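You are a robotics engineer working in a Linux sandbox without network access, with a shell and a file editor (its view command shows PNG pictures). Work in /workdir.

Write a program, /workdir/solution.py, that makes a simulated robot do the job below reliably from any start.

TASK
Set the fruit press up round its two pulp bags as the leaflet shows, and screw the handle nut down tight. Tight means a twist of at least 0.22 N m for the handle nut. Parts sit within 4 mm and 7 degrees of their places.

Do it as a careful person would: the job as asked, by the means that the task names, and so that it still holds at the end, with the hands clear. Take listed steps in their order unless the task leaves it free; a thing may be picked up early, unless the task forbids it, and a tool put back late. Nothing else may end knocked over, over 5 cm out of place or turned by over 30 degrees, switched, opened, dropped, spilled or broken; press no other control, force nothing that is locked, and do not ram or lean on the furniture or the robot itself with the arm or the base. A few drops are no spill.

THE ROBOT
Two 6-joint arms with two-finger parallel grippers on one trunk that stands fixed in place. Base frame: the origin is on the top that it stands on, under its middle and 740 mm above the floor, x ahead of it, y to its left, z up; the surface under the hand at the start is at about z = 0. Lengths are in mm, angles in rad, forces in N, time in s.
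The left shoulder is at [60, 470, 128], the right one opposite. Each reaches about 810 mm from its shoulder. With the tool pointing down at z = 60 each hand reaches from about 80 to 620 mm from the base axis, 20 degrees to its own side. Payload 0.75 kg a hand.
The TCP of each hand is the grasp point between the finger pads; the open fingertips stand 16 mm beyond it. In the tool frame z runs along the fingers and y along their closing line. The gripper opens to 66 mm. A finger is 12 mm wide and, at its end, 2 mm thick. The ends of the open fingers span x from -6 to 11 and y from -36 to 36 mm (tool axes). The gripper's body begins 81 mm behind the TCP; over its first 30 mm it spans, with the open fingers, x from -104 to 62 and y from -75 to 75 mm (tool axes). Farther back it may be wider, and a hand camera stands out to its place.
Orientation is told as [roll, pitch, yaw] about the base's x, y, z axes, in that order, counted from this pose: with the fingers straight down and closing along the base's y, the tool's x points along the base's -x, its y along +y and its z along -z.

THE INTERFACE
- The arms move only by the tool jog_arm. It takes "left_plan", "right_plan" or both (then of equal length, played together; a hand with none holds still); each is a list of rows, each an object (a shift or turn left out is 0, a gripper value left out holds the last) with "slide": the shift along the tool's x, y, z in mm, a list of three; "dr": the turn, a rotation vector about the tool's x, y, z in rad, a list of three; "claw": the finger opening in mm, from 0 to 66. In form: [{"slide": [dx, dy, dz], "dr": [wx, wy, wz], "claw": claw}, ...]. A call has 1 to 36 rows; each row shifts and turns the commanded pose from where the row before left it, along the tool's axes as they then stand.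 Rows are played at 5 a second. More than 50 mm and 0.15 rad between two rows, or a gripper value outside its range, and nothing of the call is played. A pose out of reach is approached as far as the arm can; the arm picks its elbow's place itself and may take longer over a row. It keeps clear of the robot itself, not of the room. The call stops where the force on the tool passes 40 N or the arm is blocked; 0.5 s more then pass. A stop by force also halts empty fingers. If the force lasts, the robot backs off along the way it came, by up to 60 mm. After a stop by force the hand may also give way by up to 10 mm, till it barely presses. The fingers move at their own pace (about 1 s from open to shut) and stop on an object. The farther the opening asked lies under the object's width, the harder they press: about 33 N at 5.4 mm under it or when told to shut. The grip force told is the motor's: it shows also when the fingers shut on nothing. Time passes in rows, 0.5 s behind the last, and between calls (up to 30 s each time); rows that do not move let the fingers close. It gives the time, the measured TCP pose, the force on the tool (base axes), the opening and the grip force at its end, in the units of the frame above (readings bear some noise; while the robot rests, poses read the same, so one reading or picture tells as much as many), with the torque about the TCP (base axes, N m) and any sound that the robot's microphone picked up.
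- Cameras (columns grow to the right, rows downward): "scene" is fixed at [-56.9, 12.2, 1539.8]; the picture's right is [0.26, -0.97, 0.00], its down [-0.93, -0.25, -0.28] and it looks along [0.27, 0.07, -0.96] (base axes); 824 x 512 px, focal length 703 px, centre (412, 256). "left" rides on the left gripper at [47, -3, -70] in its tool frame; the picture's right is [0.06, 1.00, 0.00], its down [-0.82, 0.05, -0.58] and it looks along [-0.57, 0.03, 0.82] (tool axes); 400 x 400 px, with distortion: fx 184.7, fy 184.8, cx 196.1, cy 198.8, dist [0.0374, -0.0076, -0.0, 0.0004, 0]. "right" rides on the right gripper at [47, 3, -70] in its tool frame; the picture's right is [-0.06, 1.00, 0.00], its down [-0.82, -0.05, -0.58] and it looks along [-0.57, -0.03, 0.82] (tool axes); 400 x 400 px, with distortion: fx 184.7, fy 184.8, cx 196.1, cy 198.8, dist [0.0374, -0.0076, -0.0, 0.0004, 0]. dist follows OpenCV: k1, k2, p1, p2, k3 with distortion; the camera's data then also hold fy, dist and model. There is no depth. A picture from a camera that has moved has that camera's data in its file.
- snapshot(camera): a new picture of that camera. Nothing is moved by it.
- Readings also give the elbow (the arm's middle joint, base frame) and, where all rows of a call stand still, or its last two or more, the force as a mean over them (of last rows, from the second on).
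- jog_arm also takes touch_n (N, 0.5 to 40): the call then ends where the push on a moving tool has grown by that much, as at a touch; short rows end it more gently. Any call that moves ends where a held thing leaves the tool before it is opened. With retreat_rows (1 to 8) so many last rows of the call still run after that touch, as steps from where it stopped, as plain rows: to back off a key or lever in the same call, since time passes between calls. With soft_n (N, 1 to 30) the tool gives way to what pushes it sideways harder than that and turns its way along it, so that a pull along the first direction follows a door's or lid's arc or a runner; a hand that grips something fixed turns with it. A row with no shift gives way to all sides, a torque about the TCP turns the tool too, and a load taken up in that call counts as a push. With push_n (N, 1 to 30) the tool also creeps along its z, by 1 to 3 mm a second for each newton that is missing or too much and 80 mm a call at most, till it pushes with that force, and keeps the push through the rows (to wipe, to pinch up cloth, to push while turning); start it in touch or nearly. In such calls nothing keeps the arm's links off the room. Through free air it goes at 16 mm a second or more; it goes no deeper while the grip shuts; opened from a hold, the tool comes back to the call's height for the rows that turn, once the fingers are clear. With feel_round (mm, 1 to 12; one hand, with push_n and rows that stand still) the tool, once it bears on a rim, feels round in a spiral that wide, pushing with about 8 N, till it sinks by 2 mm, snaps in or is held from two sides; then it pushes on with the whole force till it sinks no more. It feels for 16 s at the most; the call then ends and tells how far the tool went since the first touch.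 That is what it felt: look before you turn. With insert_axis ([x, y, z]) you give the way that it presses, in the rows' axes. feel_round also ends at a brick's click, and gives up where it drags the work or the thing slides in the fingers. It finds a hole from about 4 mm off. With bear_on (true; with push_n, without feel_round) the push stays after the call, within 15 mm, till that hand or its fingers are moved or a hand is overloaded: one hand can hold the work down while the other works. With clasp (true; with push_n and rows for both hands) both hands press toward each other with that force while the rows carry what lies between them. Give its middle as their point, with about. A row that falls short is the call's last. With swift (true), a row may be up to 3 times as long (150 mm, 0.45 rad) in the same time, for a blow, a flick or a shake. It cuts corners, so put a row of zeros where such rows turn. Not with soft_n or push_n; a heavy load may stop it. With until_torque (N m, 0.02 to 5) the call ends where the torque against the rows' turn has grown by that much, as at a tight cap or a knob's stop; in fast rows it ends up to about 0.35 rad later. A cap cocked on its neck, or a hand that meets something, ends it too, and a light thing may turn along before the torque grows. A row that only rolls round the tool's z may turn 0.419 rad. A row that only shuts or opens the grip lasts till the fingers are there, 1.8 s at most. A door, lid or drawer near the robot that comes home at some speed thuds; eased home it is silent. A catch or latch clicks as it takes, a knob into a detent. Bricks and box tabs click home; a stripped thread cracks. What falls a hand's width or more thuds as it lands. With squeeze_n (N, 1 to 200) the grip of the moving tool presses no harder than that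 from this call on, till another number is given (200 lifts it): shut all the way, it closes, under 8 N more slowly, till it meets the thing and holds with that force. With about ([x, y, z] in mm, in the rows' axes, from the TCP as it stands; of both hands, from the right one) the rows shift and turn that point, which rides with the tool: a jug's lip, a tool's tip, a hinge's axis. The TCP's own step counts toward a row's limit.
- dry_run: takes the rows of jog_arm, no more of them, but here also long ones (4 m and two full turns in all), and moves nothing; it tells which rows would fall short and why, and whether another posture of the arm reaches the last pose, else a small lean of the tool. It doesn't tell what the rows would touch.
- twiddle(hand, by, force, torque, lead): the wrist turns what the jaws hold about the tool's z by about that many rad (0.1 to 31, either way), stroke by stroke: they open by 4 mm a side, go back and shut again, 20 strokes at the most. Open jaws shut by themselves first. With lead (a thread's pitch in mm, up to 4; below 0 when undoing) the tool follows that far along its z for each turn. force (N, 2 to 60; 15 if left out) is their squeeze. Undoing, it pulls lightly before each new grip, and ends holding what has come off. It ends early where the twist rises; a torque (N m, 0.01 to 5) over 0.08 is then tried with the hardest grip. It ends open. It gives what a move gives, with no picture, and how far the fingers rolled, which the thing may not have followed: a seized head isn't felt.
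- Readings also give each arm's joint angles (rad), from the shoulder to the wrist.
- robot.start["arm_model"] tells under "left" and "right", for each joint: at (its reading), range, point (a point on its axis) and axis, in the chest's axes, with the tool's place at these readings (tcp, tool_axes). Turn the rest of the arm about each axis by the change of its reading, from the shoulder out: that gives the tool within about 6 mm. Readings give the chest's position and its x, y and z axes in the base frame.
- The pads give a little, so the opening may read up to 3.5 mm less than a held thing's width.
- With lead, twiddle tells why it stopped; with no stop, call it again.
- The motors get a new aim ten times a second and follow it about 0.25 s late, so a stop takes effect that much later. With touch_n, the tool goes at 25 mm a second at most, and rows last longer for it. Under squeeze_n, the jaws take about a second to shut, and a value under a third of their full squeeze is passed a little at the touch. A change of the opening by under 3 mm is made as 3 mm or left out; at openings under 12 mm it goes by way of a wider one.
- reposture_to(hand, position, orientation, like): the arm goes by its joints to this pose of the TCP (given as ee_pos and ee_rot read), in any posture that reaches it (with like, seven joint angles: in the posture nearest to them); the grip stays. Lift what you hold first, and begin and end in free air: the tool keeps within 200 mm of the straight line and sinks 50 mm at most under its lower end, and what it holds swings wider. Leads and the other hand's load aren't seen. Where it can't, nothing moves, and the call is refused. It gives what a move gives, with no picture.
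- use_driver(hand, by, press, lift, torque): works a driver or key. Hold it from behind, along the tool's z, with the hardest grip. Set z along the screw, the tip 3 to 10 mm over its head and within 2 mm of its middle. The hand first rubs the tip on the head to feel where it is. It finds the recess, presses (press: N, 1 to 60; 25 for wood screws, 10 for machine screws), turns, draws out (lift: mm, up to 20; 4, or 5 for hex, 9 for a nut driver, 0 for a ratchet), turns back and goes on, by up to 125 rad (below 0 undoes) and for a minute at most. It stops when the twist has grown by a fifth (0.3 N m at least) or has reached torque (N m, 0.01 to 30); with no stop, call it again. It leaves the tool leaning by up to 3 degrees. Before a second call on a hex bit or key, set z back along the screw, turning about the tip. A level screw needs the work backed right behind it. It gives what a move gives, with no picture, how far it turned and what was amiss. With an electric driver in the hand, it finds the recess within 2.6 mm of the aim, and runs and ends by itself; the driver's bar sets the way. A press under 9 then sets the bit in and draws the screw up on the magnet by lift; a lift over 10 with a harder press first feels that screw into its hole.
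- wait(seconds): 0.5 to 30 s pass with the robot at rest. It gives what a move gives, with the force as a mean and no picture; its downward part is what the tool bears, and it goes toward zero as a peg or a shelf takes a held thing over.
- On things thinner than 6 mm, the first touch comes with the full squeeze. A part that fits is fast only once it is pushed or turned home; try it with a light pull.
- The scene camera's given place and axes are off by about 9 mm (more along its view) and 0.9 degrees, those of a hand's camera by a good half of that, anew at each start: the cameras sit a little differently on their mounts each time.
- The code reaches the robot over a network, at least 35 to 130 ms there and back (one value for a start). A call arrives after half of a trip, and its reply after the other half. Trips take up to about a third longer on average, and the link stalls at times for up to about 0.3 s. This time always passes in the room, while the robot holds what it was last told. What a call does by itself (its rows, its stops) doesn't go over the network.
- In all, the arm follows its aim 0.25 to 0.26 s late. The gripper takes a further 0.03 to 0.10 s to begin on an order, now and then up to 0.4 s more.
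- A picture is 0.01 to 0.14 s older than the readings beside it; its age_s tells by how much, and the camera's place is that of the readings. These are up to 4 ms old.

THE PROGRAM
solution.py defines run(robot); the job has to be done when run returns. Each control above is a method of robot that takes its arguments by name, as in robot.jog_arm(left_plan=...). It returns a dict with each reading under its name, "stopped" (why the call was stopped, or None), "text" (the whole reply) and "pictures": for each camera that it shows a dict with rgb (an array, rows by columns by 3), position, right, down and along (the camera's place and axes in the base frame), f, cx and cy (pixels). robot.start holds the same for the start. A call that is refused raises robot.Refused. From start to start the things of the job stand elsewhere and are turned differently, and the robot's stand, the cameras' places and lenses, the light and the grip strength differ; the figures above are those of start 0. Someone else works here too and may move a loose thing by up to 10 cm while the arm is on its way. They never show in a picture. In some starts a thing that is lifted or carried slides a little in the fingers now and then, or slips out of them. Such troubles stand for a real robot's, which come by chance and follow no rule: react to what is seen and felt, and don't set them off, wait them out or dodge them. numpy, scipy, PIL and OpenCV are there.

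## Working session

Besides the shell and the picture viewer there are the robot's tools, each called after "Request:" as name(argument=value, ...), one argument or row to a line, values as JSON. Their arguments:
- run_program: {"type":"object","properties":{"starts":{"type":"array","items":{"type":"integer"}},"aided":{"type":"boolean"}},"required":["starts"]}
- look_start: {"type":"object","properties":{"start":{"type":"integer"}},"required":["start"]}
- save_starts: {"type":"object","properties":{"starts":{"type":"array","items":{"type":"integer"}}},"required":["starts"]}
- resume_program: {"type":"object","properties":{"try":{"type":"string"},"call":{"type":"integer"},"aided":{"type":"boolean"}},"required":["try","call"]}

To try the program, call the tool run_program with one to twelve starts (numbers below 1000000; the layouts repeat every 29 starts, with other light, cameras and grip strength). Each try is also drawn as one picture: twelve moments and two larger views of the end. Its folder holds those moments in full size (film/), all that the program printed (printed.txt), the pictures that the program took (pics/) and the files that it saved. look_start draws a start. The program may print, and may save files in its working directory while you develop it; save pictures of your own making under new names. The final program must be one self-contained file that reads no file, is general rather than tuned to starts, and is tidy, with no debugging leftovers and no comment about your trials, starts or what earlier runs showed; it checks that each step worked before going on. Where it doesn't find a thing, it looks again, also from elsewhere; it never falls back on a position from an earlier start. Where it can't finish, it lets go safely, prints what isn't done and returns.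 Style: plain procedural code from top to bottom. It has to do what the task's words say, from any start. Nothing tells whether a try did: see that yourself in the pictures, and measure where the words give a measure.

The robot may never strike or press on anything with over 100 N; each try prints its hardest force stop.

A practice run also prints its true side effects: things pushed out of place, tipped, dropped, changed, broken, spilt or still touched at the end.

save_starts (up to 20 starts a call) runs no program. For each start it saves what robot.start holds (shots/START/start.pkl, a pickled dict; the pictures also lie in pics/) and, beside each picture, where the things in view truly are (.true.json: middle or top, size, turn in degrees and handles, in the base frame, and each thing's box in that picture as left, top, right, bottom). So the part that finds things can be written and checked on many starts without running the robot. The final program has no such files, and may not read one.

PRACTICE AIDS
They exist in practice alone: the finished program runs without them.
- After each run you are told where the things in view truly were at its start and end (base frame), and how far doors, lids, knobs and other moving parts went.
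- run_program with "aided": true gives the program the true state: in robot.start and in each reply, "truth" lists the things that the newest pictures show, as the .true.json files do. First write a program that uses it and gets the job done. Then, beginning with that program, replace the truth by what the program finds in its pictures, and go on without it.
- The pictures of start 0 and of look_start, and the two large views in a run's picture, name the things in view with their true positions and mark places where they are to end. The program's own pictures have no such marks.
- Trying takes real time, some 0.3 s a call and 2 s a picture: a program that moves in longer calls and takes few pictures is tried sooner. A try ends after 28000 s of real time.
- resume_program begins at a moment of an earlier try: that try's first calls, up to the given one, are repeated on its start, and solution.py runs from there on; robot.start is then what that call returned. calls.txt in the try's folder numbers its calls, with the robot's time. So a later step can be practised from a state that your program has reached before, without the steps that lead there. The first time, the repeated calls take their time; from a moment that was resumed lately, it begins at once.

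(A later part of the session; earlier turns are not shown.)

```bash
cd /workdir && cat src/50_search.py; cat dev/trailer.py dev/hooks.py dev/logs.py dev/ed.py dev/build.py; cat tmp/v8.py
```

```text
# ---------------------------------------------------------------- searching the table

CELL = 4.0
LEVELS = np.array([5, 13, 21, 31, 44, 60, 82, 108.0])
WHOLE_TABLE = ((30, 830), (-720, 740))
LEAST_MERIT = 0.27


def unexplained(view, things):
    """A mask of the pixels that none of these things covers."""
    mask = np.ones(view.near.shape, np.float32)
    for thing in things:
        points = apply(inv(view.pose) @ thing.pose, thing.shape.skin[::7])
        pixels = project(view.lens, points[points[:, Z] > 20])
        if len(pixels):
            hull = cv2.convexHull(np.clip(pixels, -2000, 2000).astype(np.int32))
            cv2.fillConvexPoly(mask, hull, 0)
    return cv2.erode(mask, np.ones((3, 3)))


def colour_volume(w, views, area, kinds):
    """For each cell above the table, the share of the views that see a kind's colour there.

    Where a view shows a known thing of that colour, it has no say.
    """
    colours = sorted({w.shapes[kind].colour for kind in kinds})
    xs, ys = (np.arange(*side, CELL) for side in area)
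    cells = np.stack(np.meshgrid(xs, ys, LEVELS, indexing="ij"), -1).astype(np.float32)
    cells = cells.reshape(len(xs), -1, 3)
    tallies = np.zeros((len(colours), 2) + cells.shape[:2], np.float32)
    for view in views:
        image = view.rgb.astype(np.float32)
        points = apply(inv(view.pose).astype(np.float32), cells)
        pixels, clear = in_sight(view, points)
        weight = clear * np.clip((800 - norm(points, axis=-1)) / 400, 0, 1)
        for (votes, total), colour, match in zip(tallies, colours, likeness(colours, image, view.white)):
            if colour == "grey":
                contrast = cv2.morphologyEx(image[..., 1], cv2.MORPH_GRADIENT, np.ones((5, 5)))
                match = match * ramp(contrast / view.white[1] - 0.2, 0.25)
            known = [thing for thing in w.things if thing.shape.colour == colour]
            voice = weight * sample(unexplained(view, known), pixels) if known else weight
            votes += voice * sample(match.astype(np.float32), pixels)
            total += voice
    shares = (tallies[:, 0] / (tallies[:, 1] + 0.15)).reshape(len(colours), len(xs), len(ys), -1)
    return Record(xs=xs, ys=ys, shares=dict(zip(colours, shares)))


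def template(shape, pose):
    """What the colour volume should hold round a thing: weights, level by level, summing to 0."""
    half = int((shape.radius + norm(shape.middle[:2])) / CELL) + 6
    cells = np.stack(np.meshgrid(*[np.arange(-half, half + 1) * CELL] * 2, indexing="ij"), -1)
    skin = apply(pose, shape.skin)
    size = int(half * CELL + 260) // 2
    share = np.zeros((len(LEVELS),) + cells.shape[:2], np.float32)
    for slant in -arc(0.8, np.pi / 3 if shape.colour == "pale" else np.pi * 5 / 6, 6):
        shadow = np.zeros((2 * size, 2 * size), np.float32)
        spots = np.round((skin[:, :2] - skin[:, 2:] * slant) / 2).astype(int) + size
        shadow[spots[:, Y], spots[:, X]] = 1
        shadow = cv2.morphologyEx(shadow, cv2.MORPH_CLOSE, np.ones((3, 3)))
        share += [sample(shadow, (cells - z * slant) / 2 + size) / 6 for z in LEVELS]
    core = share ** 4
    around = cv2.dilate((core.max(0) > 0.5).astype(np.uint8), np.ones((9, 9)))
    halo = (1 - share) ** 4 * around * (LEVELS < skin[:, Z].max() + 30)[:, None, None]
    return core / core.sum() - halo / halo.sum()


def candidates(volume, shape, poses, count):
    """The places where the volume looks most like the thing in one of these poses, best first."""
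    shares = np.ascontiguousarray(np.moveaxis(volume.shares[shape.colour], -1, 0))
    scores = np.array([sum(cv2.filter2D(level, -1, weights, borderType=cv2.BORDER_CONSTANT)
                           for level, weights in zip(shares, template(shape, pose)) if weights.any())
                       for pose in poses])
    best = scores.max(0)
    peaks = np.argwhere((best == cv2.dilate(best, np.ones((9, 9)))) & (best > 0.03))
    peaks = peaks[np.argsort(-best[tuple(peaks.T)])[:count]]
    return [shift(volume.xs[i], volume.ys[j]) @ poses[scores[:, i, j].argmax()] for i, j in peaks]


def make_thing(w, kind, pose, doubt=None):
    return Record(kind=kind, shape=w.shapes[kind], pose=pose, doubt=doubt, held=False,
                  placed=False, regrips=0, support=0.0, points_seen=0, merit=0.0)


def of_kind(w, kind):
    return [thing for thing in w.things if thing.kind == kind]


def middle_of(thing):
    return apply(thing.pose, thing.shape.middle)[0]


def resting_doubt(pose, distance, degrees, height=0.01):
    """Uncertainty of a thing that may shift and turn on what it rests on."""
    level = pose[:3, :3].T
    return block_diag(level, level) @ spread(distance, distance, height, height / 3, height / 3,
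                                             degrees)


def views_of(views, point, count):
    """The nearest views that have this point in sight."""
    seen = [apply(inv(view.pose), point) for view in views]
    order = np.argsort([norm(spot) for spot in seen])
    return [views[k] for k in order if in_sight(views[k], seen[k])[1].all()][:count]


def filling(views, thing, scene):
    """The share of the thing's visible skin that has its colour, and how much of it is visible."""
    skin = apply(thing.pose, thing.shape.skin[::len(thing.shape.skin) // 150])
    others, matches = [item for item in scene if item is not thing], [np.zeros(0)]
    for view in views:
        points = apply(inv(view.pose), skin)
        pixels, clear = in_sight(view, points)
        clear[clear] = ~hidden(view, points[clear], others)
        rgb = sample(view.rgb, pixels + circle(1, 0, 4)[:, None, :2])[:, clear].astype(np.float32)
        matches.append(likeness([thing.shape.colour], rgb, view.white)[0].max(0))
    matches = np.concatenate(matches)
    return matches.sum() / (len(matches) + 1), len(matches) / len(skin)


def overlaps(thing, others):
    """Whether the thing would share its room with another."""
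    skin = apply(thing.pose, thing.shape.skin[::5])
    for other in others:
        local = apply(inv(other.pose), skin)
        inside = ((local > other.shape.low - 4) & (local < other.shape.high + 4)).all(1).mean()
        if inside > (0.15 if other.kind == thing.kind else 0.45):
            return True
    return False


def best_fit(w, views, kind, guesses, slack=4):
    """The thing of this kind that fits the views best, starting from each guess of its pose."""
    views = views_of(views, apply(guesses[0], w.shapes[kind].middle)[0], 9)
    trials = [make_thing(w, kind, pose, resting_doubt(pose, slack, 12)) for pose in guesses]
    for spans, keep in (((slack + 3, 4), 3), ((3, 2), 1)):
        for trial in trials:
            adjust(views, [trial], w.things + [trial], spans, free_views=False)
        trials = sorted(trials, key=lambda trial: -trial.support)[:keep]
    best = trials[0]
    best.merit = best.support * filling(views, best, w.things)[0] * min(1, best.points_seen / 150)
    return best


def upright(pose):
    return pose[Z, Z] > 0.9


def rack_slots(w, pose):
    """If this pose is over the rack, poses along the nearest of its lanes."""
    for rack in of_kind(w, "rack"):
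        x, y, _ = apply(inv(rack.pose), pose[:3, 3])[0]
        if abs(x) < 54 and abs(y) < 148:
            lane = 34.2 * np.round(x / 34.2).clip(-1, 1)
            return list(rack.pose @ shift(lane, y + np.array([0, -10, 10]), RACK_FLOOR))
    return []


def grounded(w, pose):
    """An upright pose, set on the table or in the rack."""
    height = RACK_FLOOR if rack_slots(w, pose) else 0
    return shift(z=height - pose[Z, 3]) @ pose if upright(pose) else pose


def look_alikes(w, kind, pose):
    """This pose of a thing, and others that are easily mistaken for it."""
    if not upright(pose):
        middle = shift(*w.shapes[kind].middle)
        return pose @ middle @ [np.eye(4), *(turn(axis, np.pi) for axis in (X, Y, Z))] @ inv(middle)
    if kind == "stave":
        return [pose, *pose @ shift(np.array([0, -4, -8])) @ turn(Z, np.pi)]
    return [pose]


def guesses_near(w, kind, pose):
    """Poses to start fitting from, for a thing that the colour volume puts about here."""
    if kind == "leaflet":
        return pose @ shift(y=np.arange(-180, 181, 15))
    if not upright(pose):
        return look_alikes(w, kind, pose)
    step = {"base": 15, "floor": 15, "hoop": 15, "bag": 60, "stave": 60}.get(kind, 180)
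    spins = turn(Z, np.arange(0, KINDS[kind].period, step) * DEG)
    if kind != "stave":
        return pose @ spins
    slots = [slot @ turn(Z, angle) for slot in rack_slots(w, pose) for angle in (0, np.pi)]
    return [*grounded(w, pose) @ spins, *slots]


def missing(w):
    return [kind for kind, entry in KINDS.items() if len(of_kind(w, kind)) < entry.count]


def discover(w, views, volume, kind, slack=4, fallen=False):
    """Adds the missing things of this kind to the scene, as far as the views show them."""
    shape, wanted = w.shapes[kind], KINDS[kind].count - len(of_kind(w, kind))
    fixed = kind in ("rack", "leaflet")
    yaws = np.arange(-12, 13, 4) if fixed else np.arange(0, KINDS[kind].period, 30)
    families = [turn(Z, yaws * DEG)]
    if fallen and kind in FALLEN:
        families.append(turn(Z, np.arange(0, 180, 12) * DEG) @ stances(kind, shape)[1])
    found = []
    for poses in families:
        spots = [pose for pose in candidates(volume, shape, poses, 30)
                 if not overlaps(make_thing(w, kind, pose), w.things)]
        found += [best_fit(w, views, kind, guesses_near(w, kind, pose), slack)
                  for pose in spots[:2 * wanted + (10 if kind == "stave" else 3)]]
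    for thing in sorted(found, key=lambda thing: -thing.merit):
        if kind in missing(w) and thing.merit > LEAST_MERIT / 2 and not overlaps(thing, w.things):
            pose = grounded(w, thing.pose) if kind == "stave" else thing.pose
            thing = best_fit(w, views, kind, look_alikes(w, kind, pose), 2)
            if thing.merit > LEAST_MERIT:
                w.things.append(thing)


def discover_missing(w, views, area, fallen=False):
    if missing(w):
        volume = colour_volume(w, views, area, missing(w))
        for kind in missing(w):
            discover(w, views, volume, kind, fallen=fallen)


def recalibrate(w, views, spans, slack):
    """Fits the arms' joint offsets, mounts and stands so that all views agree on the things."""
    for thing in w.things:
        thing.doubt = resting_doubt(thing.pose, slack, 3)
    fit = adjust(views, w.things, w.things, spans, calibrate=True)
    for arm in w.arms:
        error = fit.unknowns[fit.slots[arm.name]]
        arm.errors = arm.errors + error
        arm.offsets = JOINT_DOUBT * arm.errors[:6]
        arm.mount = step_pose(MOUNT_DOUBT @ error[6:12]) @ arm.mount
        arm.stand = arm.stand @ step_pose(STAND_DOUBT @ error[12:])
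    for view in views:
        view.pose = tool_pose(view.arm, view.joints) @ view.arm.mount


def map_table(w, views):
    """Finds the press, calibrates the arms on it and on the bulky things, then finds the rest."""
    balance_white(w, views)
    volume = colour_volume(w, views, WHOLE_TABLE, ["base"])
    spots = candidates(volume, w.shapes["base"], [np.eye(4)], 1)
    if not spots:
        raise RuntimeError("the press base is not to be seen")
    w.things = [make_thing(w, "base", spots[0])]
    for spans in ((30, 20), (16, 10), (8, 5)):
        recalibrate(w, views, spans, 15)
    guesses = guesses_near(w, "base", w.things.pop().pose)
    w.things = [best_fit(w, views, "base", guesses)]
    recalibrate(w, views, (6, 4), 10)
    bulky = ("rack", "bag", "plate", "floor")
    volume = colour_volume(w, views, WHOLE_TABLE, bulky)
    for kind in bulky:
        discover(w, views, volume, kind, 8)
    for spans in ((10, 6), (5, 3)):
        recalibrate(w, views, spans, 10)
    w.things = of_kind(w, "base") + of_kind(w, "rack")
    for spans in ((5, 3), (3, 2)):
        discover_missing(w, views, WHOLE_TABLE)
        recalibrate(w, views, spans, 6)
    recalibrate(w, views, (2, 2), 6)


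def refit(w, views, thing, guesses):
    """Fits a known thing afresh, and forgets it if the views do not show it."""
    w.things = [item for item in w.things if item is not thing]
    found = best_fit(w, views, thing.kind, guesses)
    if found.merit > LEAST_MERIT:
        thing.pose, thing.merit = found.pose, found.merit
        w.things.append(thing)


def loose_things(w):
    return [thing for thing in w.things if thing.kind in STEPS and not thing.placed]


def update_map(w, views, area):
    """Checks the loose things that the views show in this area, and seeks the missing ones."""
    for thing in loose_things(w):
        inside = all(low < at < high for at, (low, high) in zip(middle_of(thing), area))
        if inside and not thing.held and filling(views, thing, w.things)[1] > 0.8:
            refit(w, views, thing, [thing.pose])
    discover_missing(w, views, area, fallen=True)


# ================================================================ DEV ONLY
import pickle as _pk, time as _tm, os as _os, traceback as _tb, sys as _sys
np.set_printoptions(precision=2, suppress=True, linewidth=220)
_D = Record(calls=0, time=0.0, cpu0=_tm.process_time(), log=None, n=0)


def say(*a):
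    print(f"[{_D.calls} {_D.time:.0f}s]", *a, flush=True)


class _Proxy:
    def __init__(s, robot):
        s.r, s.start, s.Refused = robot, robot.start, getattr(robot, "Refused", Exception)
        s.put("start", {}, robot.start)

    def put(s, name, kw, reply):
        _D.time = reply.get("time", _D.time)
        if _D.log is None:
            return
        r = dict(reply)
        r["pictures"] = {c: dict(p, rgb=cv2.imencode(".png", np.asarray(p["rgb"], np.uint8))[1])
                         for c, p in (r.get("pictures") or {}).items()}
        _pk.dump((name, kw, r), _D.log); _D.log.flush()

    def __getattr__(s, name):
        def call(**kw):
            reply = getattr(s.r, name)(**kw)
            _D.calls += 1
            s.put(name, kw, reply)
            return reply
        return call


def save_state(w, tag):
    if _D.log is None:
        return
    d = dict(vars(w))
    for k in ("robot", "shapes", "grips", "fixtures"):
        d.pop(k)
    shapes = [t.shape for t in w.things]
    for t in w.things:
        t.shape = None
    _pk.dump(d, open(f"state_{tag}.pkl", "wb"))
    for t, s in zip(w.things, shapes):
        t.shape = s


def load_state(path, robot):
    w = Record(robot=robot, fixtures=fixtures(), shapes={k: e.make() for k, e in KINDS.items()},
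               **_pk.load(open(path, "rb")))
    w.grips = {k: make_grips(k, w.shapes[k]) for k in GRIPS}
    for t in w.things:
        t.shape = w.shapes[t.kind]
    return w


def _hook(name, after=None, before=None):
    if name not in globals():
        return
    f = globals()[name]

    def g(*a, **k):
        if before:
            before(*a, **k)
        r = f(*a, **k)
        if after:
            after(r, *a, **k)
        return r
    globals()[name] = g


_hook("map_table", lambda r, w, v: say("map", len(w.things), "cpu %.0f" % (_tm.process_time() - _D.cpu0),
      " ".join("%s %.2f" % (t.kind[:2], t.merit) for t in w.things)))
#HOOKS
_run = run


def run(robot, record=True):
    _D.log = open("log.pkl", "wb") if record else None
    try:
        _run(_Proxy(robot))
    except Exception:
        say("CRASH", _tb.format_exc())
    say("END cpu %.0f" % (_tm.process_time() - _D.cpu0))
_T = Record(f=None)


def tr(*a):
    if _T.f is None:
        _T.f = open("trace.txt", "w") if _D.log else _sys.stdout
    print(f"[{_D.calls} {_D.time:.0f}]", *a, file=_T.f, flush=True)


def _d(a, b):
    s = pose_step(inv(a) @ b)
    return "(%.1f %.1f %.1f | %.1f %.1f %.1f)" % (*s[:3], *(s[3:] / DEG))


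def _plan0(w, kind):
    _D.n += 1
    save_state(w, "%02d_%s_c%d" % (_D.n, kind, _D.calls))


def _plan1(m, w, kind):
    tr("==== MOVE", _D.n, m.thing.kind, m.arm.name, "final" if m.final else "turn" if m.stations is None else "regrip",
       "tilt %.0f w %.0f" % (np.arccos(-m.grip[2, 2]) / DEG, m.width), "from", m.thing.pose[:2, 3].round(), "to", m.seat[:2, 3].round(),
       "cpu %.0f" % (_tm.process_time() - _D.cpu0))


_hook("plan_move", _plan1, _plan0)
_hook("locate", lambda r, w, a, t: tr("locate", _d(_T.p, t.pose), "sup %.2f merit %.2f n %d" % (t.support, t.merit, t.points_seen)),
      lambda w, a, t: setattr(_T, "p", t.pose))
_hook("fit_to_press", lambda r, w, v, t, s, c=None: tr("fit" if c else "CHECK", _d(_T.p, t.pose), "sup %.2f n %d" % (t.support, t.points_seen),
      "views", *["%.2f/%d" % (x.support, x.points_seen) + _d(tool_pose(x.arm, x.joints) @ x.arm.mount, x.pose) for x in v]),
      lambda w, v, t, s, c=None: setattr(_T, "p", t.pose))
_hook("check_seat", lambda r, w, m: tr("seated", _d(m.seat, m.thing.pose)))
_hook("settle", lambda r, w, a, tool, *p: tr("settle %d calls" % (_D.calls - _T.c), "%.1f" % misfit(a.tool, tool, p[1] if len(p) > 1 else np.array([[4, 0, 16.]]))),
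      lambda *a: setattr(_T, "c", _D.calls))
_hook("glide", lambda r, w, a, tool, *p: tr("   glide %.0f" % norm((_T.g - tool)[:3, 3]), "err", ((a.tool @ inv(tool) @ _T.f0(a, tool)) - _T.f0(a, tool))[:3, 3].round(1), "F", a.force),
      lambda w, a, *p: setattr(_T, "g", a.tool))
_T.f0 = lambda a, tool: tool @ a.grip if a.load else tool
_hook("set_fingers", lambda r, w, a, o, **k: tr("fingers", o, "->", a.opening))
_hook("travel", lambda r, w, a, g, *o: tr("travel", a.name, "err %.1f" % norm((a.tool - tool_pose(a, g))[:3, 3])))
_hook("find_route", lambda r, *a: tr("   route", None if r is None else "%d pts mingap %.0f" % (len(r[1]), r[1].min())))
_hook("lower", lambda r, w, a, seat: tr("lower", r, _d(seat, a.load.pose)))
_hook("jiggle", lambda r, w, a: tr("jiggle z", a.load.pose[2, 3].round(1)))

_hook("recover", None, lambda w, m: (tr("RECOVER"), save_state(w, "rec_c%d" % _D.calls)))
_hook("update_map", lambda r, w, v, a: tr("update_map", len(v), "views; missing", missing(w), " ".join("%s %.2f%s" % (t.kind[:2], t.merit, "" if upright(t.pose) else "L") for t in loose_things(w))))
_hook("look_closely", lambda r, w, t: tr("closely", t.merit, t.pose[:3]))
from surv import *
def readlog(d,pics=False):
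    f=open(glob.glob(f'/workdir/runs/{d}/log.pkl')[0],'rb');L=[]
    while True:
        try: n,kw,r=pickle.load(f)
        except EOFError: return L
        if pics:
            for p in r['pictures'].values(): p['rgb']=cv2.imdecode(p['rgb'],1)
        L.append((n,kw,r))
def lags(d):
    L=readlog(d);out={}
    for h,s in (('left',-1),('right',1)):
        a=Record(sense=s,stand=shift(60,-470.*s,128),offsets=np.zeros(6));aim=rp(L[0][2],h);R=[]
        for i,(n,kw,r) in enumerate(L):
            if n!='jog_arm': continue
            path=[aim]
            for row in kw.get(h+'_plan',[]):
                aim=aim@step_pose(np.r_[row.get('slide',[0]*3),row.get('dr',[0]*3)]);path.append(aim)
            if r['stopped']: break
            R.append(Record(i=i,t=r['time'],moved=h+'_plan' in kw,c=solve_joints(a,np.array(path)),q=solve_joints(a,rp(r,h)),F=np.array(r[h+'_ft_force']),w=r[h+'_grip_width'],gf=r[h+'_gripper_force'],aim=aim,M=rp(r,h)))
        out[h]=R
    return out
def world_from(L):
    return make_world(Record(start=L[0][2]))
def views_from(w,L,idx=None):
    V=[]
    for i,(n,kw,r) in enumerate(L):
        if 'left_ee_pos' in r: take_readings(w,r)
        if n=='snapshot' and (idx is None or i in idx) and kw['camera']!='scene':
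            a=w.arms[kw['camera']=='right'];v=make_view(w,a,r['pictures'][a.name]);v.i=i;V.append(v)
    return V
def state(d,n):
    return load_state(glob.glob(f'/workdir/runs/{d}/state_{n:02d}_*')[0],None)
def sub(p,a,b,n=1):
    p='/workdir/src/'+p+'.py' if '/' not in p else p
    s=open(p).read();assert s.count(a)==n,(p,a,s.count(a));open(p,'w').write(s.replace(a,b))
def between(p,a,b,new):
    p='/workdir/src/'+p+'.py' if '/' not in p else p
    s=open(p).read();assert s.count(a)==1,(p,a,s.count(a));i=s.index(a);j=s.index(b,i+1) if b else len(s);open(p,'w').write(s[:i]+new+s[j:])
import glob,sys,os
def source(dev=False,extra=''):
    s=''.join(open(f).read() for f in sorted(glob.glob('/workdir/src/*.py'))).rstrip()+'\n'
    if dev:
        hooks=open('/workdir/dev/hooks.py').read() if os.path.exists('/workdir/dev/hooks.py') else ''
        s+=open('/workdir/dev/trailer.py').read().replace('#HOOKS',hooks+extra)
    return s
def load():
    import types
    m=types.ModuleType('prog');sys.modules['prog']=m
    src=source(True);fn='/workdir/tmp/prog_%d.py'%(hash(src)%1)
    open(fn,'w').write(src);exec(compile(src,fn,'exec'),m.__dict__);return m
if __name__=='__main__':
    a=sys.argv[1:]
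    open('/workdir/solution.py','w').write(source(a[:1]!=['final'],open(a[0]).read() if a and a[0]!='final' else ''))
import sys;sys.path.insert(0,'dev')
from fake import *
import io
prog.locate=lambda w,a,t:None
prog.fit_to_press=lambda w,v,t,*a:setattr(t,'support',1)
prog.aims_for=lambda a,j:tool_pose(a.told,j);prog.tr=lambda *a:out.append(' '.join(map(str,a)))
for s in map(int,sys.argv[1:]):
    out=[];f=Fake(s);w=make_world(f);rise_from_start(w);swing(w,w.arms[0],PARKED)
    try: w.things=[make_thing(w,x.kind,x.pose) for x in pickle.load(open(f'tmp/det{s}.pkl','rb'))[0].things]
    except FileNotFoundError: w.things=true_things(w,s);w.things.append(make_thing(w,'leaflet',shift(600,w.things[0].pose[1,3]-272)))
    w.tray=w.things[0].pose@shift(z=49)
    def sf(w,arm,o,**k): jog(w,arm,[{'claw':o or cur[0].width}])
    prog.set_fingers=sf;cur=[0];co=prog.carry_out;t=time.time()
    for kind in STEPS:
        while any(not x.placed for x in of_kind(w,kind)):
            cur[0]=m=plan_move(w,kind)
            try: carry_out(w,m)
            except RuntimeError as e: print(s,e,[o for o in out if "MOVE" in o][-1]);a=m.arm;goal=solve_joints(a,m.stations[0]@inv(a.grip));print(a.joints,goal,clearance(room_round(w,a),a,np.array([a.joints,goal]),a.opening,load_points(a)),clearance(room_round(w,a),a,np.array([a.joints,goal]),a.opening));pickle.dump((w.things,w.arms,goal,a.name),open("tmp/fail.pkl","wb"));raise SystemExit
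    g=[int(o.split()[-1]) for o in out if 'mingap' in o]
    print(s,'cpu',round(time.time()-t),'sim',round(f.t),'calls',f.n,'pics',f.pics,'noroute',sum('route None' in o for o in out),'travels',len(g),sorted(g)[:10])
open('tmp/o1.txt','w').write('\n'.join(out))
```

View /workdir/start0/pics/000_scene.png

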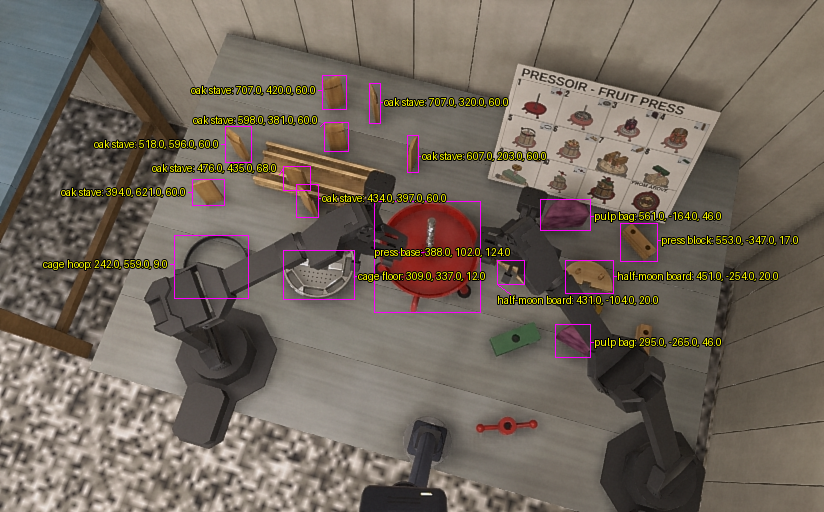

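```bash
cd /workdir && ls; ls tmp | head -100; ls runs; ls runs/014_start14 | head -50; tail -60 runs/014_start14/trace.txt
```

```text
dev
pics
runs
shots
solution.py
src
start0
tmp
a.png
b.png
base0.pkl
base1.pkl
base2.pkl
cal17.pkl
cal2.pkl
cal21.pkl
cal5.pkl
cal7.pkl
cal9.pkl
camposes.pkl
cover.py
det17.pkl
det2.pkl
det21.pkl
det5.pkl
det7.pkl
det9.pkl
e.py
fail.pkl
floorV.pkl
lag.pkl
lagA.npy
m0.png
m1.png
m2.png
m3.png
m4.png
o1.txt
o2.txt
prog.py
prog_0.py
s3.pkl
src_bak1
t1.py
t10.py
t11.py
t2.py
t3.py
t4.py
t5.py
t6.py
t7.py
t8.py
t9.py
tru17.pkl
tru2.pkl
tru21.pkl
tru5.pkl
tru7.pkl
tru9.pkl
u1.py
u10.py
u2.py
u3.py
u4.py
u5.py
u6.py
u7.py
u8.py
u9.py
v1.py
v2.py
v3.py
v4.py
v5.py
v6.py
v7.py
v8.py
v9.py
w1.py
w2.py
w3.py
w4.py
w5.py
w6.py
w7.py
w8.py
003_start10
004_start10
005_start13
006_start13
007_start13
008_start13
009_start17
009_start2
009_start21
009_start5
009_start7
009_start9
010_start2
010_start9
011_start0
011_start1
011_start10
011_start11
011_start12
011_start13
011_start3
011_start4
011_start6
011_start8
012_start0
012_start3
012_start4
012_start6
013_start3
014_start14
014_start15
014_start3
014_start4
014_start6
calls.txt
film
film.png
log.pkl
pics
printed.txt
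solution.py
state_01_floor_c53.pkl
state_02_bag_c78.pkl
state_03_bag_c105.pkl
state_04_stave_c133.pkl
state_05_stave_c157.pkl
state_06_stave_c183.pkl
state_07_stave_c207.pkl
state_08_stave_c235.pkl
state_09_stave_c276.pkl
state_10_stave_c298.pkl
state_11_stave_c324.pkl
state_12_stave_c342.pkl
state_13_stave_c370.pkl
state_14_stave_c387.pkl
state_15_hoop_c413.pkl
state_16_board_c479.pkl
state_17_board_c506.pkl
state_18_block_c534.pkl
state_19_block_c642.pkl
state_20_block_c690.pkl
state_21_block_c709.pkl
state_22_plate_c776.pkl
state_23_plate_c881.pkl
state_24_plate_c981.pkl
state_25_washer_c1011.pkl
state_rec_c1078.pkl
state_rec_c1122.pkl
state_rec_c260.pkl
state_rec_c608.pkl
state_rec_c850.pkl
state_rec_c953.pkl
trace.txt
[1080 1913]    route 36 pts mingap 15
[1082 1922] travel left err 3.9
[1083 1922] fit (0.1 -1.2 2.4 | -0.1 2.8 -0.1) sup 0.78 n 132 views 0.66/170(-0.9 -0.4 0.2 | 0.0 -0.0 0.0)
[1083 1922] settle 0 calls 3.8
[1084 1925]    glide 36 err [0.5 2.  0.1] F [-0.7  0.8 -1.1]
[1085 1925]    glide 2 err [-0.9 -1.7  0. ] F [-1.2  2.8 -1.4]
[1085 1925] settle 1 calls 1.6
[1086 1925] fit (-1.2 -0.9 -0.4 | 1.6 2.2 -0.0) sup 0.72 n 131 views 0.63/151(0.1 -0.3 -0.1 | 0.0 0.0 -0.0)
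[1087 1927]    glide 2 err [ 0.3  1.9 -0.1] F [-1.5  2.5 -0.3]
[1088 1928]    glide 1 err [ 0.1 -0.3 -0.2] F [-1.   2.8 -0.4]
[1088 1928] settle 2 calls 0.3
[1089 1929]    glide 9 err [ 0.3 -1.1  1.8] F [ 0.4 -1.5  2.8]
[1090 1930]    glide 6 err [0.2 0.1 4.3] F [-1.5 -0.3 14.1]
[1091 1936] jiggle z 2.6
[1092 1936]    glide 3 err [ 0.3 -0.1  3.2] F [-0.7 -0.4 21.8]
[1093 1942] jiggle z 2.8
[1093 1942] lower False (-2.5 -0.4 2.8 | 0.4 0.6 -0.9)
[1094 1943]    glide 9 err [-1.8  1.3 -7.3] F [ 0.2  1.  -2.7]
[1095 1944]    glide 7 err [-0.1  0.6 -2.2] F [ 0.2 -1.  -2.5]
[1095 1944] settle 1 calls 1.7
[1096 1944] fit (-0.3 0.2 0.0 | 1.7 0.5 0.2) sup 0.69 n 131 views 0.67/137(-0.0 -0.2 0.0 | 0.0 -0.0 -0.0)
[1097 1945]    glide 3 err [0.2 1.1 0.1] F [-0.5  0.7 -1.8]
[1098 1946]    glide 1 err [ 0.3 -0.8  1.6] F [ 0.   1.5 -2.3]
[1098 1946] settle 2 calls 1.0
[1099 1947]    glide 9 err [ 0.1 -1.2  0.3] F [ 0.4 -1.1  0.6]
[1100 1948]    glide 6 err [-0.1 -0.   4.4] F [-0.7 -2.2 15.6]
[1101 1949]    glide 4 err [ 0.  -0.2  4.2] F [-2.  -0.3 24.6]
[1102 1955] jiggle z 2.9
[1103 1961] jiggle z 2.8
[1103 1961] lower False (-2.2 0.8 2.8 | 0.7 -0.1 -1.2)
[1104 1962]    glide 9 err [ 0.4 -1.5 -8.4] F [ 2.7 -4.4  0.7]
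[1105 1962]    glide 8 err [-0.9  2.1 -2.2] F [ 1.  -2.8 -3.2]
[1106 1963]    glide 3 err [ 0.5  1.3 -0.1] F [ 0.8 -1.1 -4. ]
[1106 1963] settle 2 calls 1.7
[1107 1963] fit (-0.1 0.3 -0.2 | 0.7 -0.9 -0.1) sup 0.67 n 130 views 0.67/130(0.0 -0.0 0.0 | 0.0 -0.0 -0.0)
[1108 1964]    glide 1 err [-0.1 -0.4  1. ] F [ 1.2 -2.7 -1.6]
[1108 1964] settle 1 calls 0.4
[1109 1966]    glide 9 err [ 0.7 -0.8  2.3] F [ 1.  -0.8  0.4]
[1110 1967]    glide 7 err [-0.1 -0.2  3.9] F [ 0.  -1.5 18. ]
[1111 1972] jiggle z 3.2
[1112 1978] jiggle z 3.1
[1112 1978] lower False (-1.1 0.1 3.1 | 0.7 -0.1 -1.1)
[1113 1979]    glide 9 err [-0.4  0.9 -7.3] F [-0.2 -0.5 -3.5]
[1114 1980]    glide 6 err [-0.6  0.8 -0.2] F [-0.2 -0.2 -4. ]
[1114 1980] settle 1 calls 1.3
[1115 1980] fit (0.0 0.1 0.0 | 0.7 -0.8 -0.1) sup 0.70 n 129 views 0.70/129(0.0 0.0 0.0 | 0.0 0.0 -0.0)
[1116 1981]    glide 1 err [1.4 0.1 1.6] F [ 1.3 -3.1 -1.7]
[1117 1982]    glide 1 err [ 0.3  1.5 -0.6] F [ 0.6 -2.6 -2.4]
[1118 1982]    glide 1 err [-0.6  0.4 -0.3] F [-0.6  0.8 -1.9]
[1118 1982] settle 3 calls 0.9
[1119 1984]    glide 9 err [-0.4 -1.9  1.9] F [ 0.4 -0.6 -0.3]
[1120 1985]    glide 6 err [ 0.2 -0.6  5.6] F [-2.7 -1.3 14.3]
[1121 1990] jiggle z 4.0
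[1122 1996] jiggle z 4.0
[1122 1996] lower False (-1.4 1.5 4.0 | 0.2 0.2 -0.4)
[1122 1996] RECOVER
[1122 1996] RECOVER
[1122 1996] RECOVER
[1122 1996] RECOVER
[1122 1996] RECOVER
```

```bash
cd /workdir; ls pics shots/0 shots/0/pics runs/014_start14/film; grep -n "washer\|MOVE" runs/014_start14/trace.txt | tail; sed -n '/MOVE 25/,/RECOVER/p' runs/014_start14/trace.txt | head -50
```

```text
pics:

runs/014_start14/film:
00_0s.png
01_65s.png
02_112s.png
03_215s.png
04_340s.png
05_470s.png
06_725s.png
07_940s.png
08_1163s.png
09_1437s.png
10_1682s.png
11_1996s.png

shots/0:
pics
start.pkl

shots/0/pics:
000_left.json
000_left.png
000_left.true.json
000_right.json
000_right.png
000_right.true.json
000_scene.json
000_scene.png
000_scene.true.json
560:[479 813] ==== MOVE 16 board left final tilt 30 w 10 from [ 275. -166.] to [370.  99.] cpu 58
594:[506 852] ==== MOVE 17 board right final tilt 40 w 10 from [448. -98.] to [429.  99.] cpu 60
630:[534 896] ==== MOVE 18 block right final tilt 60 w 24 from [551. -84.] to [400.  73.] cpu 61
753:[642 1119] ==== MOVE 19 block right final tilt 60 w 24 from [506. -99.] to [400.  73.] cpu 67
810:[690 1201] ==== MOVE 20 block right regrip tilt 0 w 24 from [ 422. -276.] to [155. 100.] cpu 70
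838:[709 1233] ==== MOVE 21 block left final tilt 20 w 24 from [155. 100.] to [400. 125.] cpu 70
920:[776 1344] ==== MOVE 22 plate right final tilt 50 w 40 from [ 416. -409.] to [400.  99.] cpu 73
1049:[881 1550] ==== MOVE 23 plate left final tilt 20 w 40 from [154. 201.] to [400.  99.] cpu 79
1172:[981 1730] ==== MOVE 24 plate left final tilt 20 w 40 from [205. 249.] to [400.  99.] cpu 85
1210:[1011 1775] ==== MOVE 25 washer left final tilt 20 w 41 from [364. -94.] to [400.  99.] cpu 87
[1011 1775] ==== MOVE 25 washer left final tilt 20 w 41 from [364. -94.] to [400.  99.] cpu 87
[1011 1775]    route 34 pts mingap 11
[1012 1784] travel left err 1.5
[1012 1784]    route 20 pts mingap 43
[1013 1791] travel right err 1.3
[1014 1791] locate (-1.6 2.1 1.0 | -0.1 -0.1 -4.8) sup 0.80 merit 0.77 n 343
[1015 1792]    glide 34 err [-0.   1.1 -0.6] F [-2.3  4.5  0.3]
[1016 1794]    glide 32 err [ 1.5 -1.6  3.8] F [-2.3  4.3  0. ]
[1017 1795]    glide 4 err [-0.1 -0.9 -1.2] F [-1.3  3.3  0.3]
[1017 1795] settle 1 calls 1.1
[1018 1796] fingers 0 -> 41.3
[1019 1798]    glide 38 err [-1.4  1.7 -3.3] F [ 0.2 -0.4 -3.3]
[1019 1798] settle 0 calls 2.6
[1019 1798]    route 60 pts mingap 8
[1022 1816] travel left err 3.7
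[1024 1816] fit (-0.2 1.9 0.2 | 1.3 0.7 0.1) sup 0.66 n 181 views 0.65/926(-1.6 -0.1 0.2 | 0.0 0.0 0.2) 0.60/602(-1.8 -0.5 3.0 | -0.1 -0.2 0.1)
[1025 1818]    glide 3 err [ 1.6 -1.3  0.6] F [-3.8  3.1 -4. ]
[1025 1818] settle 1 calls 1.9
[1026 1819]    glide 13 err [-0.   0.6 -1.6] F [ 3.5 -3.8  1. ]
[1026 1819] settle 0 calls 1.0
[1028 1819] fit (-0.4 0.1 0.0 | -0.3 0.3 -0.2) sup 0.68 n 188 views 0.60/944(-1.5 0.2 0.4 | 0.0 -0.0 0.2) 0.61/571(-1.6 -0.8 3.2 | -0.1 -0.2 -0.0)
[1029 1820]    glide 2 err [ 0.5 -0.9  2.2] F [ 0.6 -0.8 -2.3]
[1030 1821]    glide 1 err [ 0.5  0.  -1.5] F [ 4.7 -3.7  0.5]
[1030 1821] settle 2 calls 0.9
[1031 1822]    glide 9 err [-0.3  0.6  0.4] F [ 4.8 -3.6  1.1]
[1032 1824]    glide 9 err [ 0.2 -0.2 -1. ] F [ 3.7 -3.1  1.9]
[1033 1825]    glide 9 err [-0.2  0.1 -0.2] F [ 3.7 -3.4  0.8]
[1034 1827]    glide 9 err [-0.1 -0.1  3.2] F [ 2.7 -2.9 -0.2]
[1035 1828]    glide 5 err [-0.1 -0.1  5.3] F [ 2.8 -1.6  5.5]
[1036 1833] jiggle z 221.0
[1037 1839] jiggle z 220.9
[1037 1839] lower False (-0.0 0.7 3.0 | 0.0 -0.7 0.4)
[1038 1841]    glide 35 err [-0.2  0.1 -6.2] F [-3.6  3.5 -3.7]
[1039 1842]    glide 5 err [-0.2 -1.4 -1.2] F [ 0.8  0.1 -2.3]
[1040 1843]    glide 2 err [1.3 0.4 0.6] F [ 5.  -5.3  1.5]
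[1040 1843] settle 2 calls 1.2
[1042 1843] fit (-0.3 -0.0 0.2 | 0.6 2.2 -0.4) sup 0.66 n 190 views 0.61/946(-1.4 0.4 0.4 | 0.1 -0.0 0.2) 0.58/576(-1.9 -1.1 2.9 | -0.2 -0.1 0.0)
[1043 1844]    glide 1 err [ 0.2 -0.5 -0.7] F [ 4.3 -3.3  2.1]
[1043 1844] settle 1 calls 0.6
[1044 1846]    glide 9 err [-0.5  0.4  0.7] F [ 4.8 -3.4  1. ]
[1045 1847]    glide 8 err [ 0.2  0.  -0. ] F [ 5.2 -3.6  0.7]
[1046 1848]    glide 8 err [ 0.4 -0.4  0.9] F [ 3.6 -3.1  0.2]
[1047 1849]    glide 7 err [-0.1  0.2 -0.9] F [ 4.2 -3.3  1. ]
[1048 1850]    glide 7 err [ 0.3 -0.2  5.2] F [ 3.5 -2.1  3.7]
[1049 1851]    glide 3 err [-0. -0.  3.] F [ 2.6 -2.4  4.7]
[1050 1857] jiggle z 221.4
[1051 1863] jiggle z 221.2
[1051 1863] lower False (0.5 0.7 3.3 | 0.3 -0.3 0.1)
[1052 1865]    glide 35 err [-0.   0.5 -6.9] F [-3.6  2.1 -2.8]
[1053 1866]    glide 6 err [ 0.7 -0.3  0.8] F [-2.2  1.9 -2.8]
```

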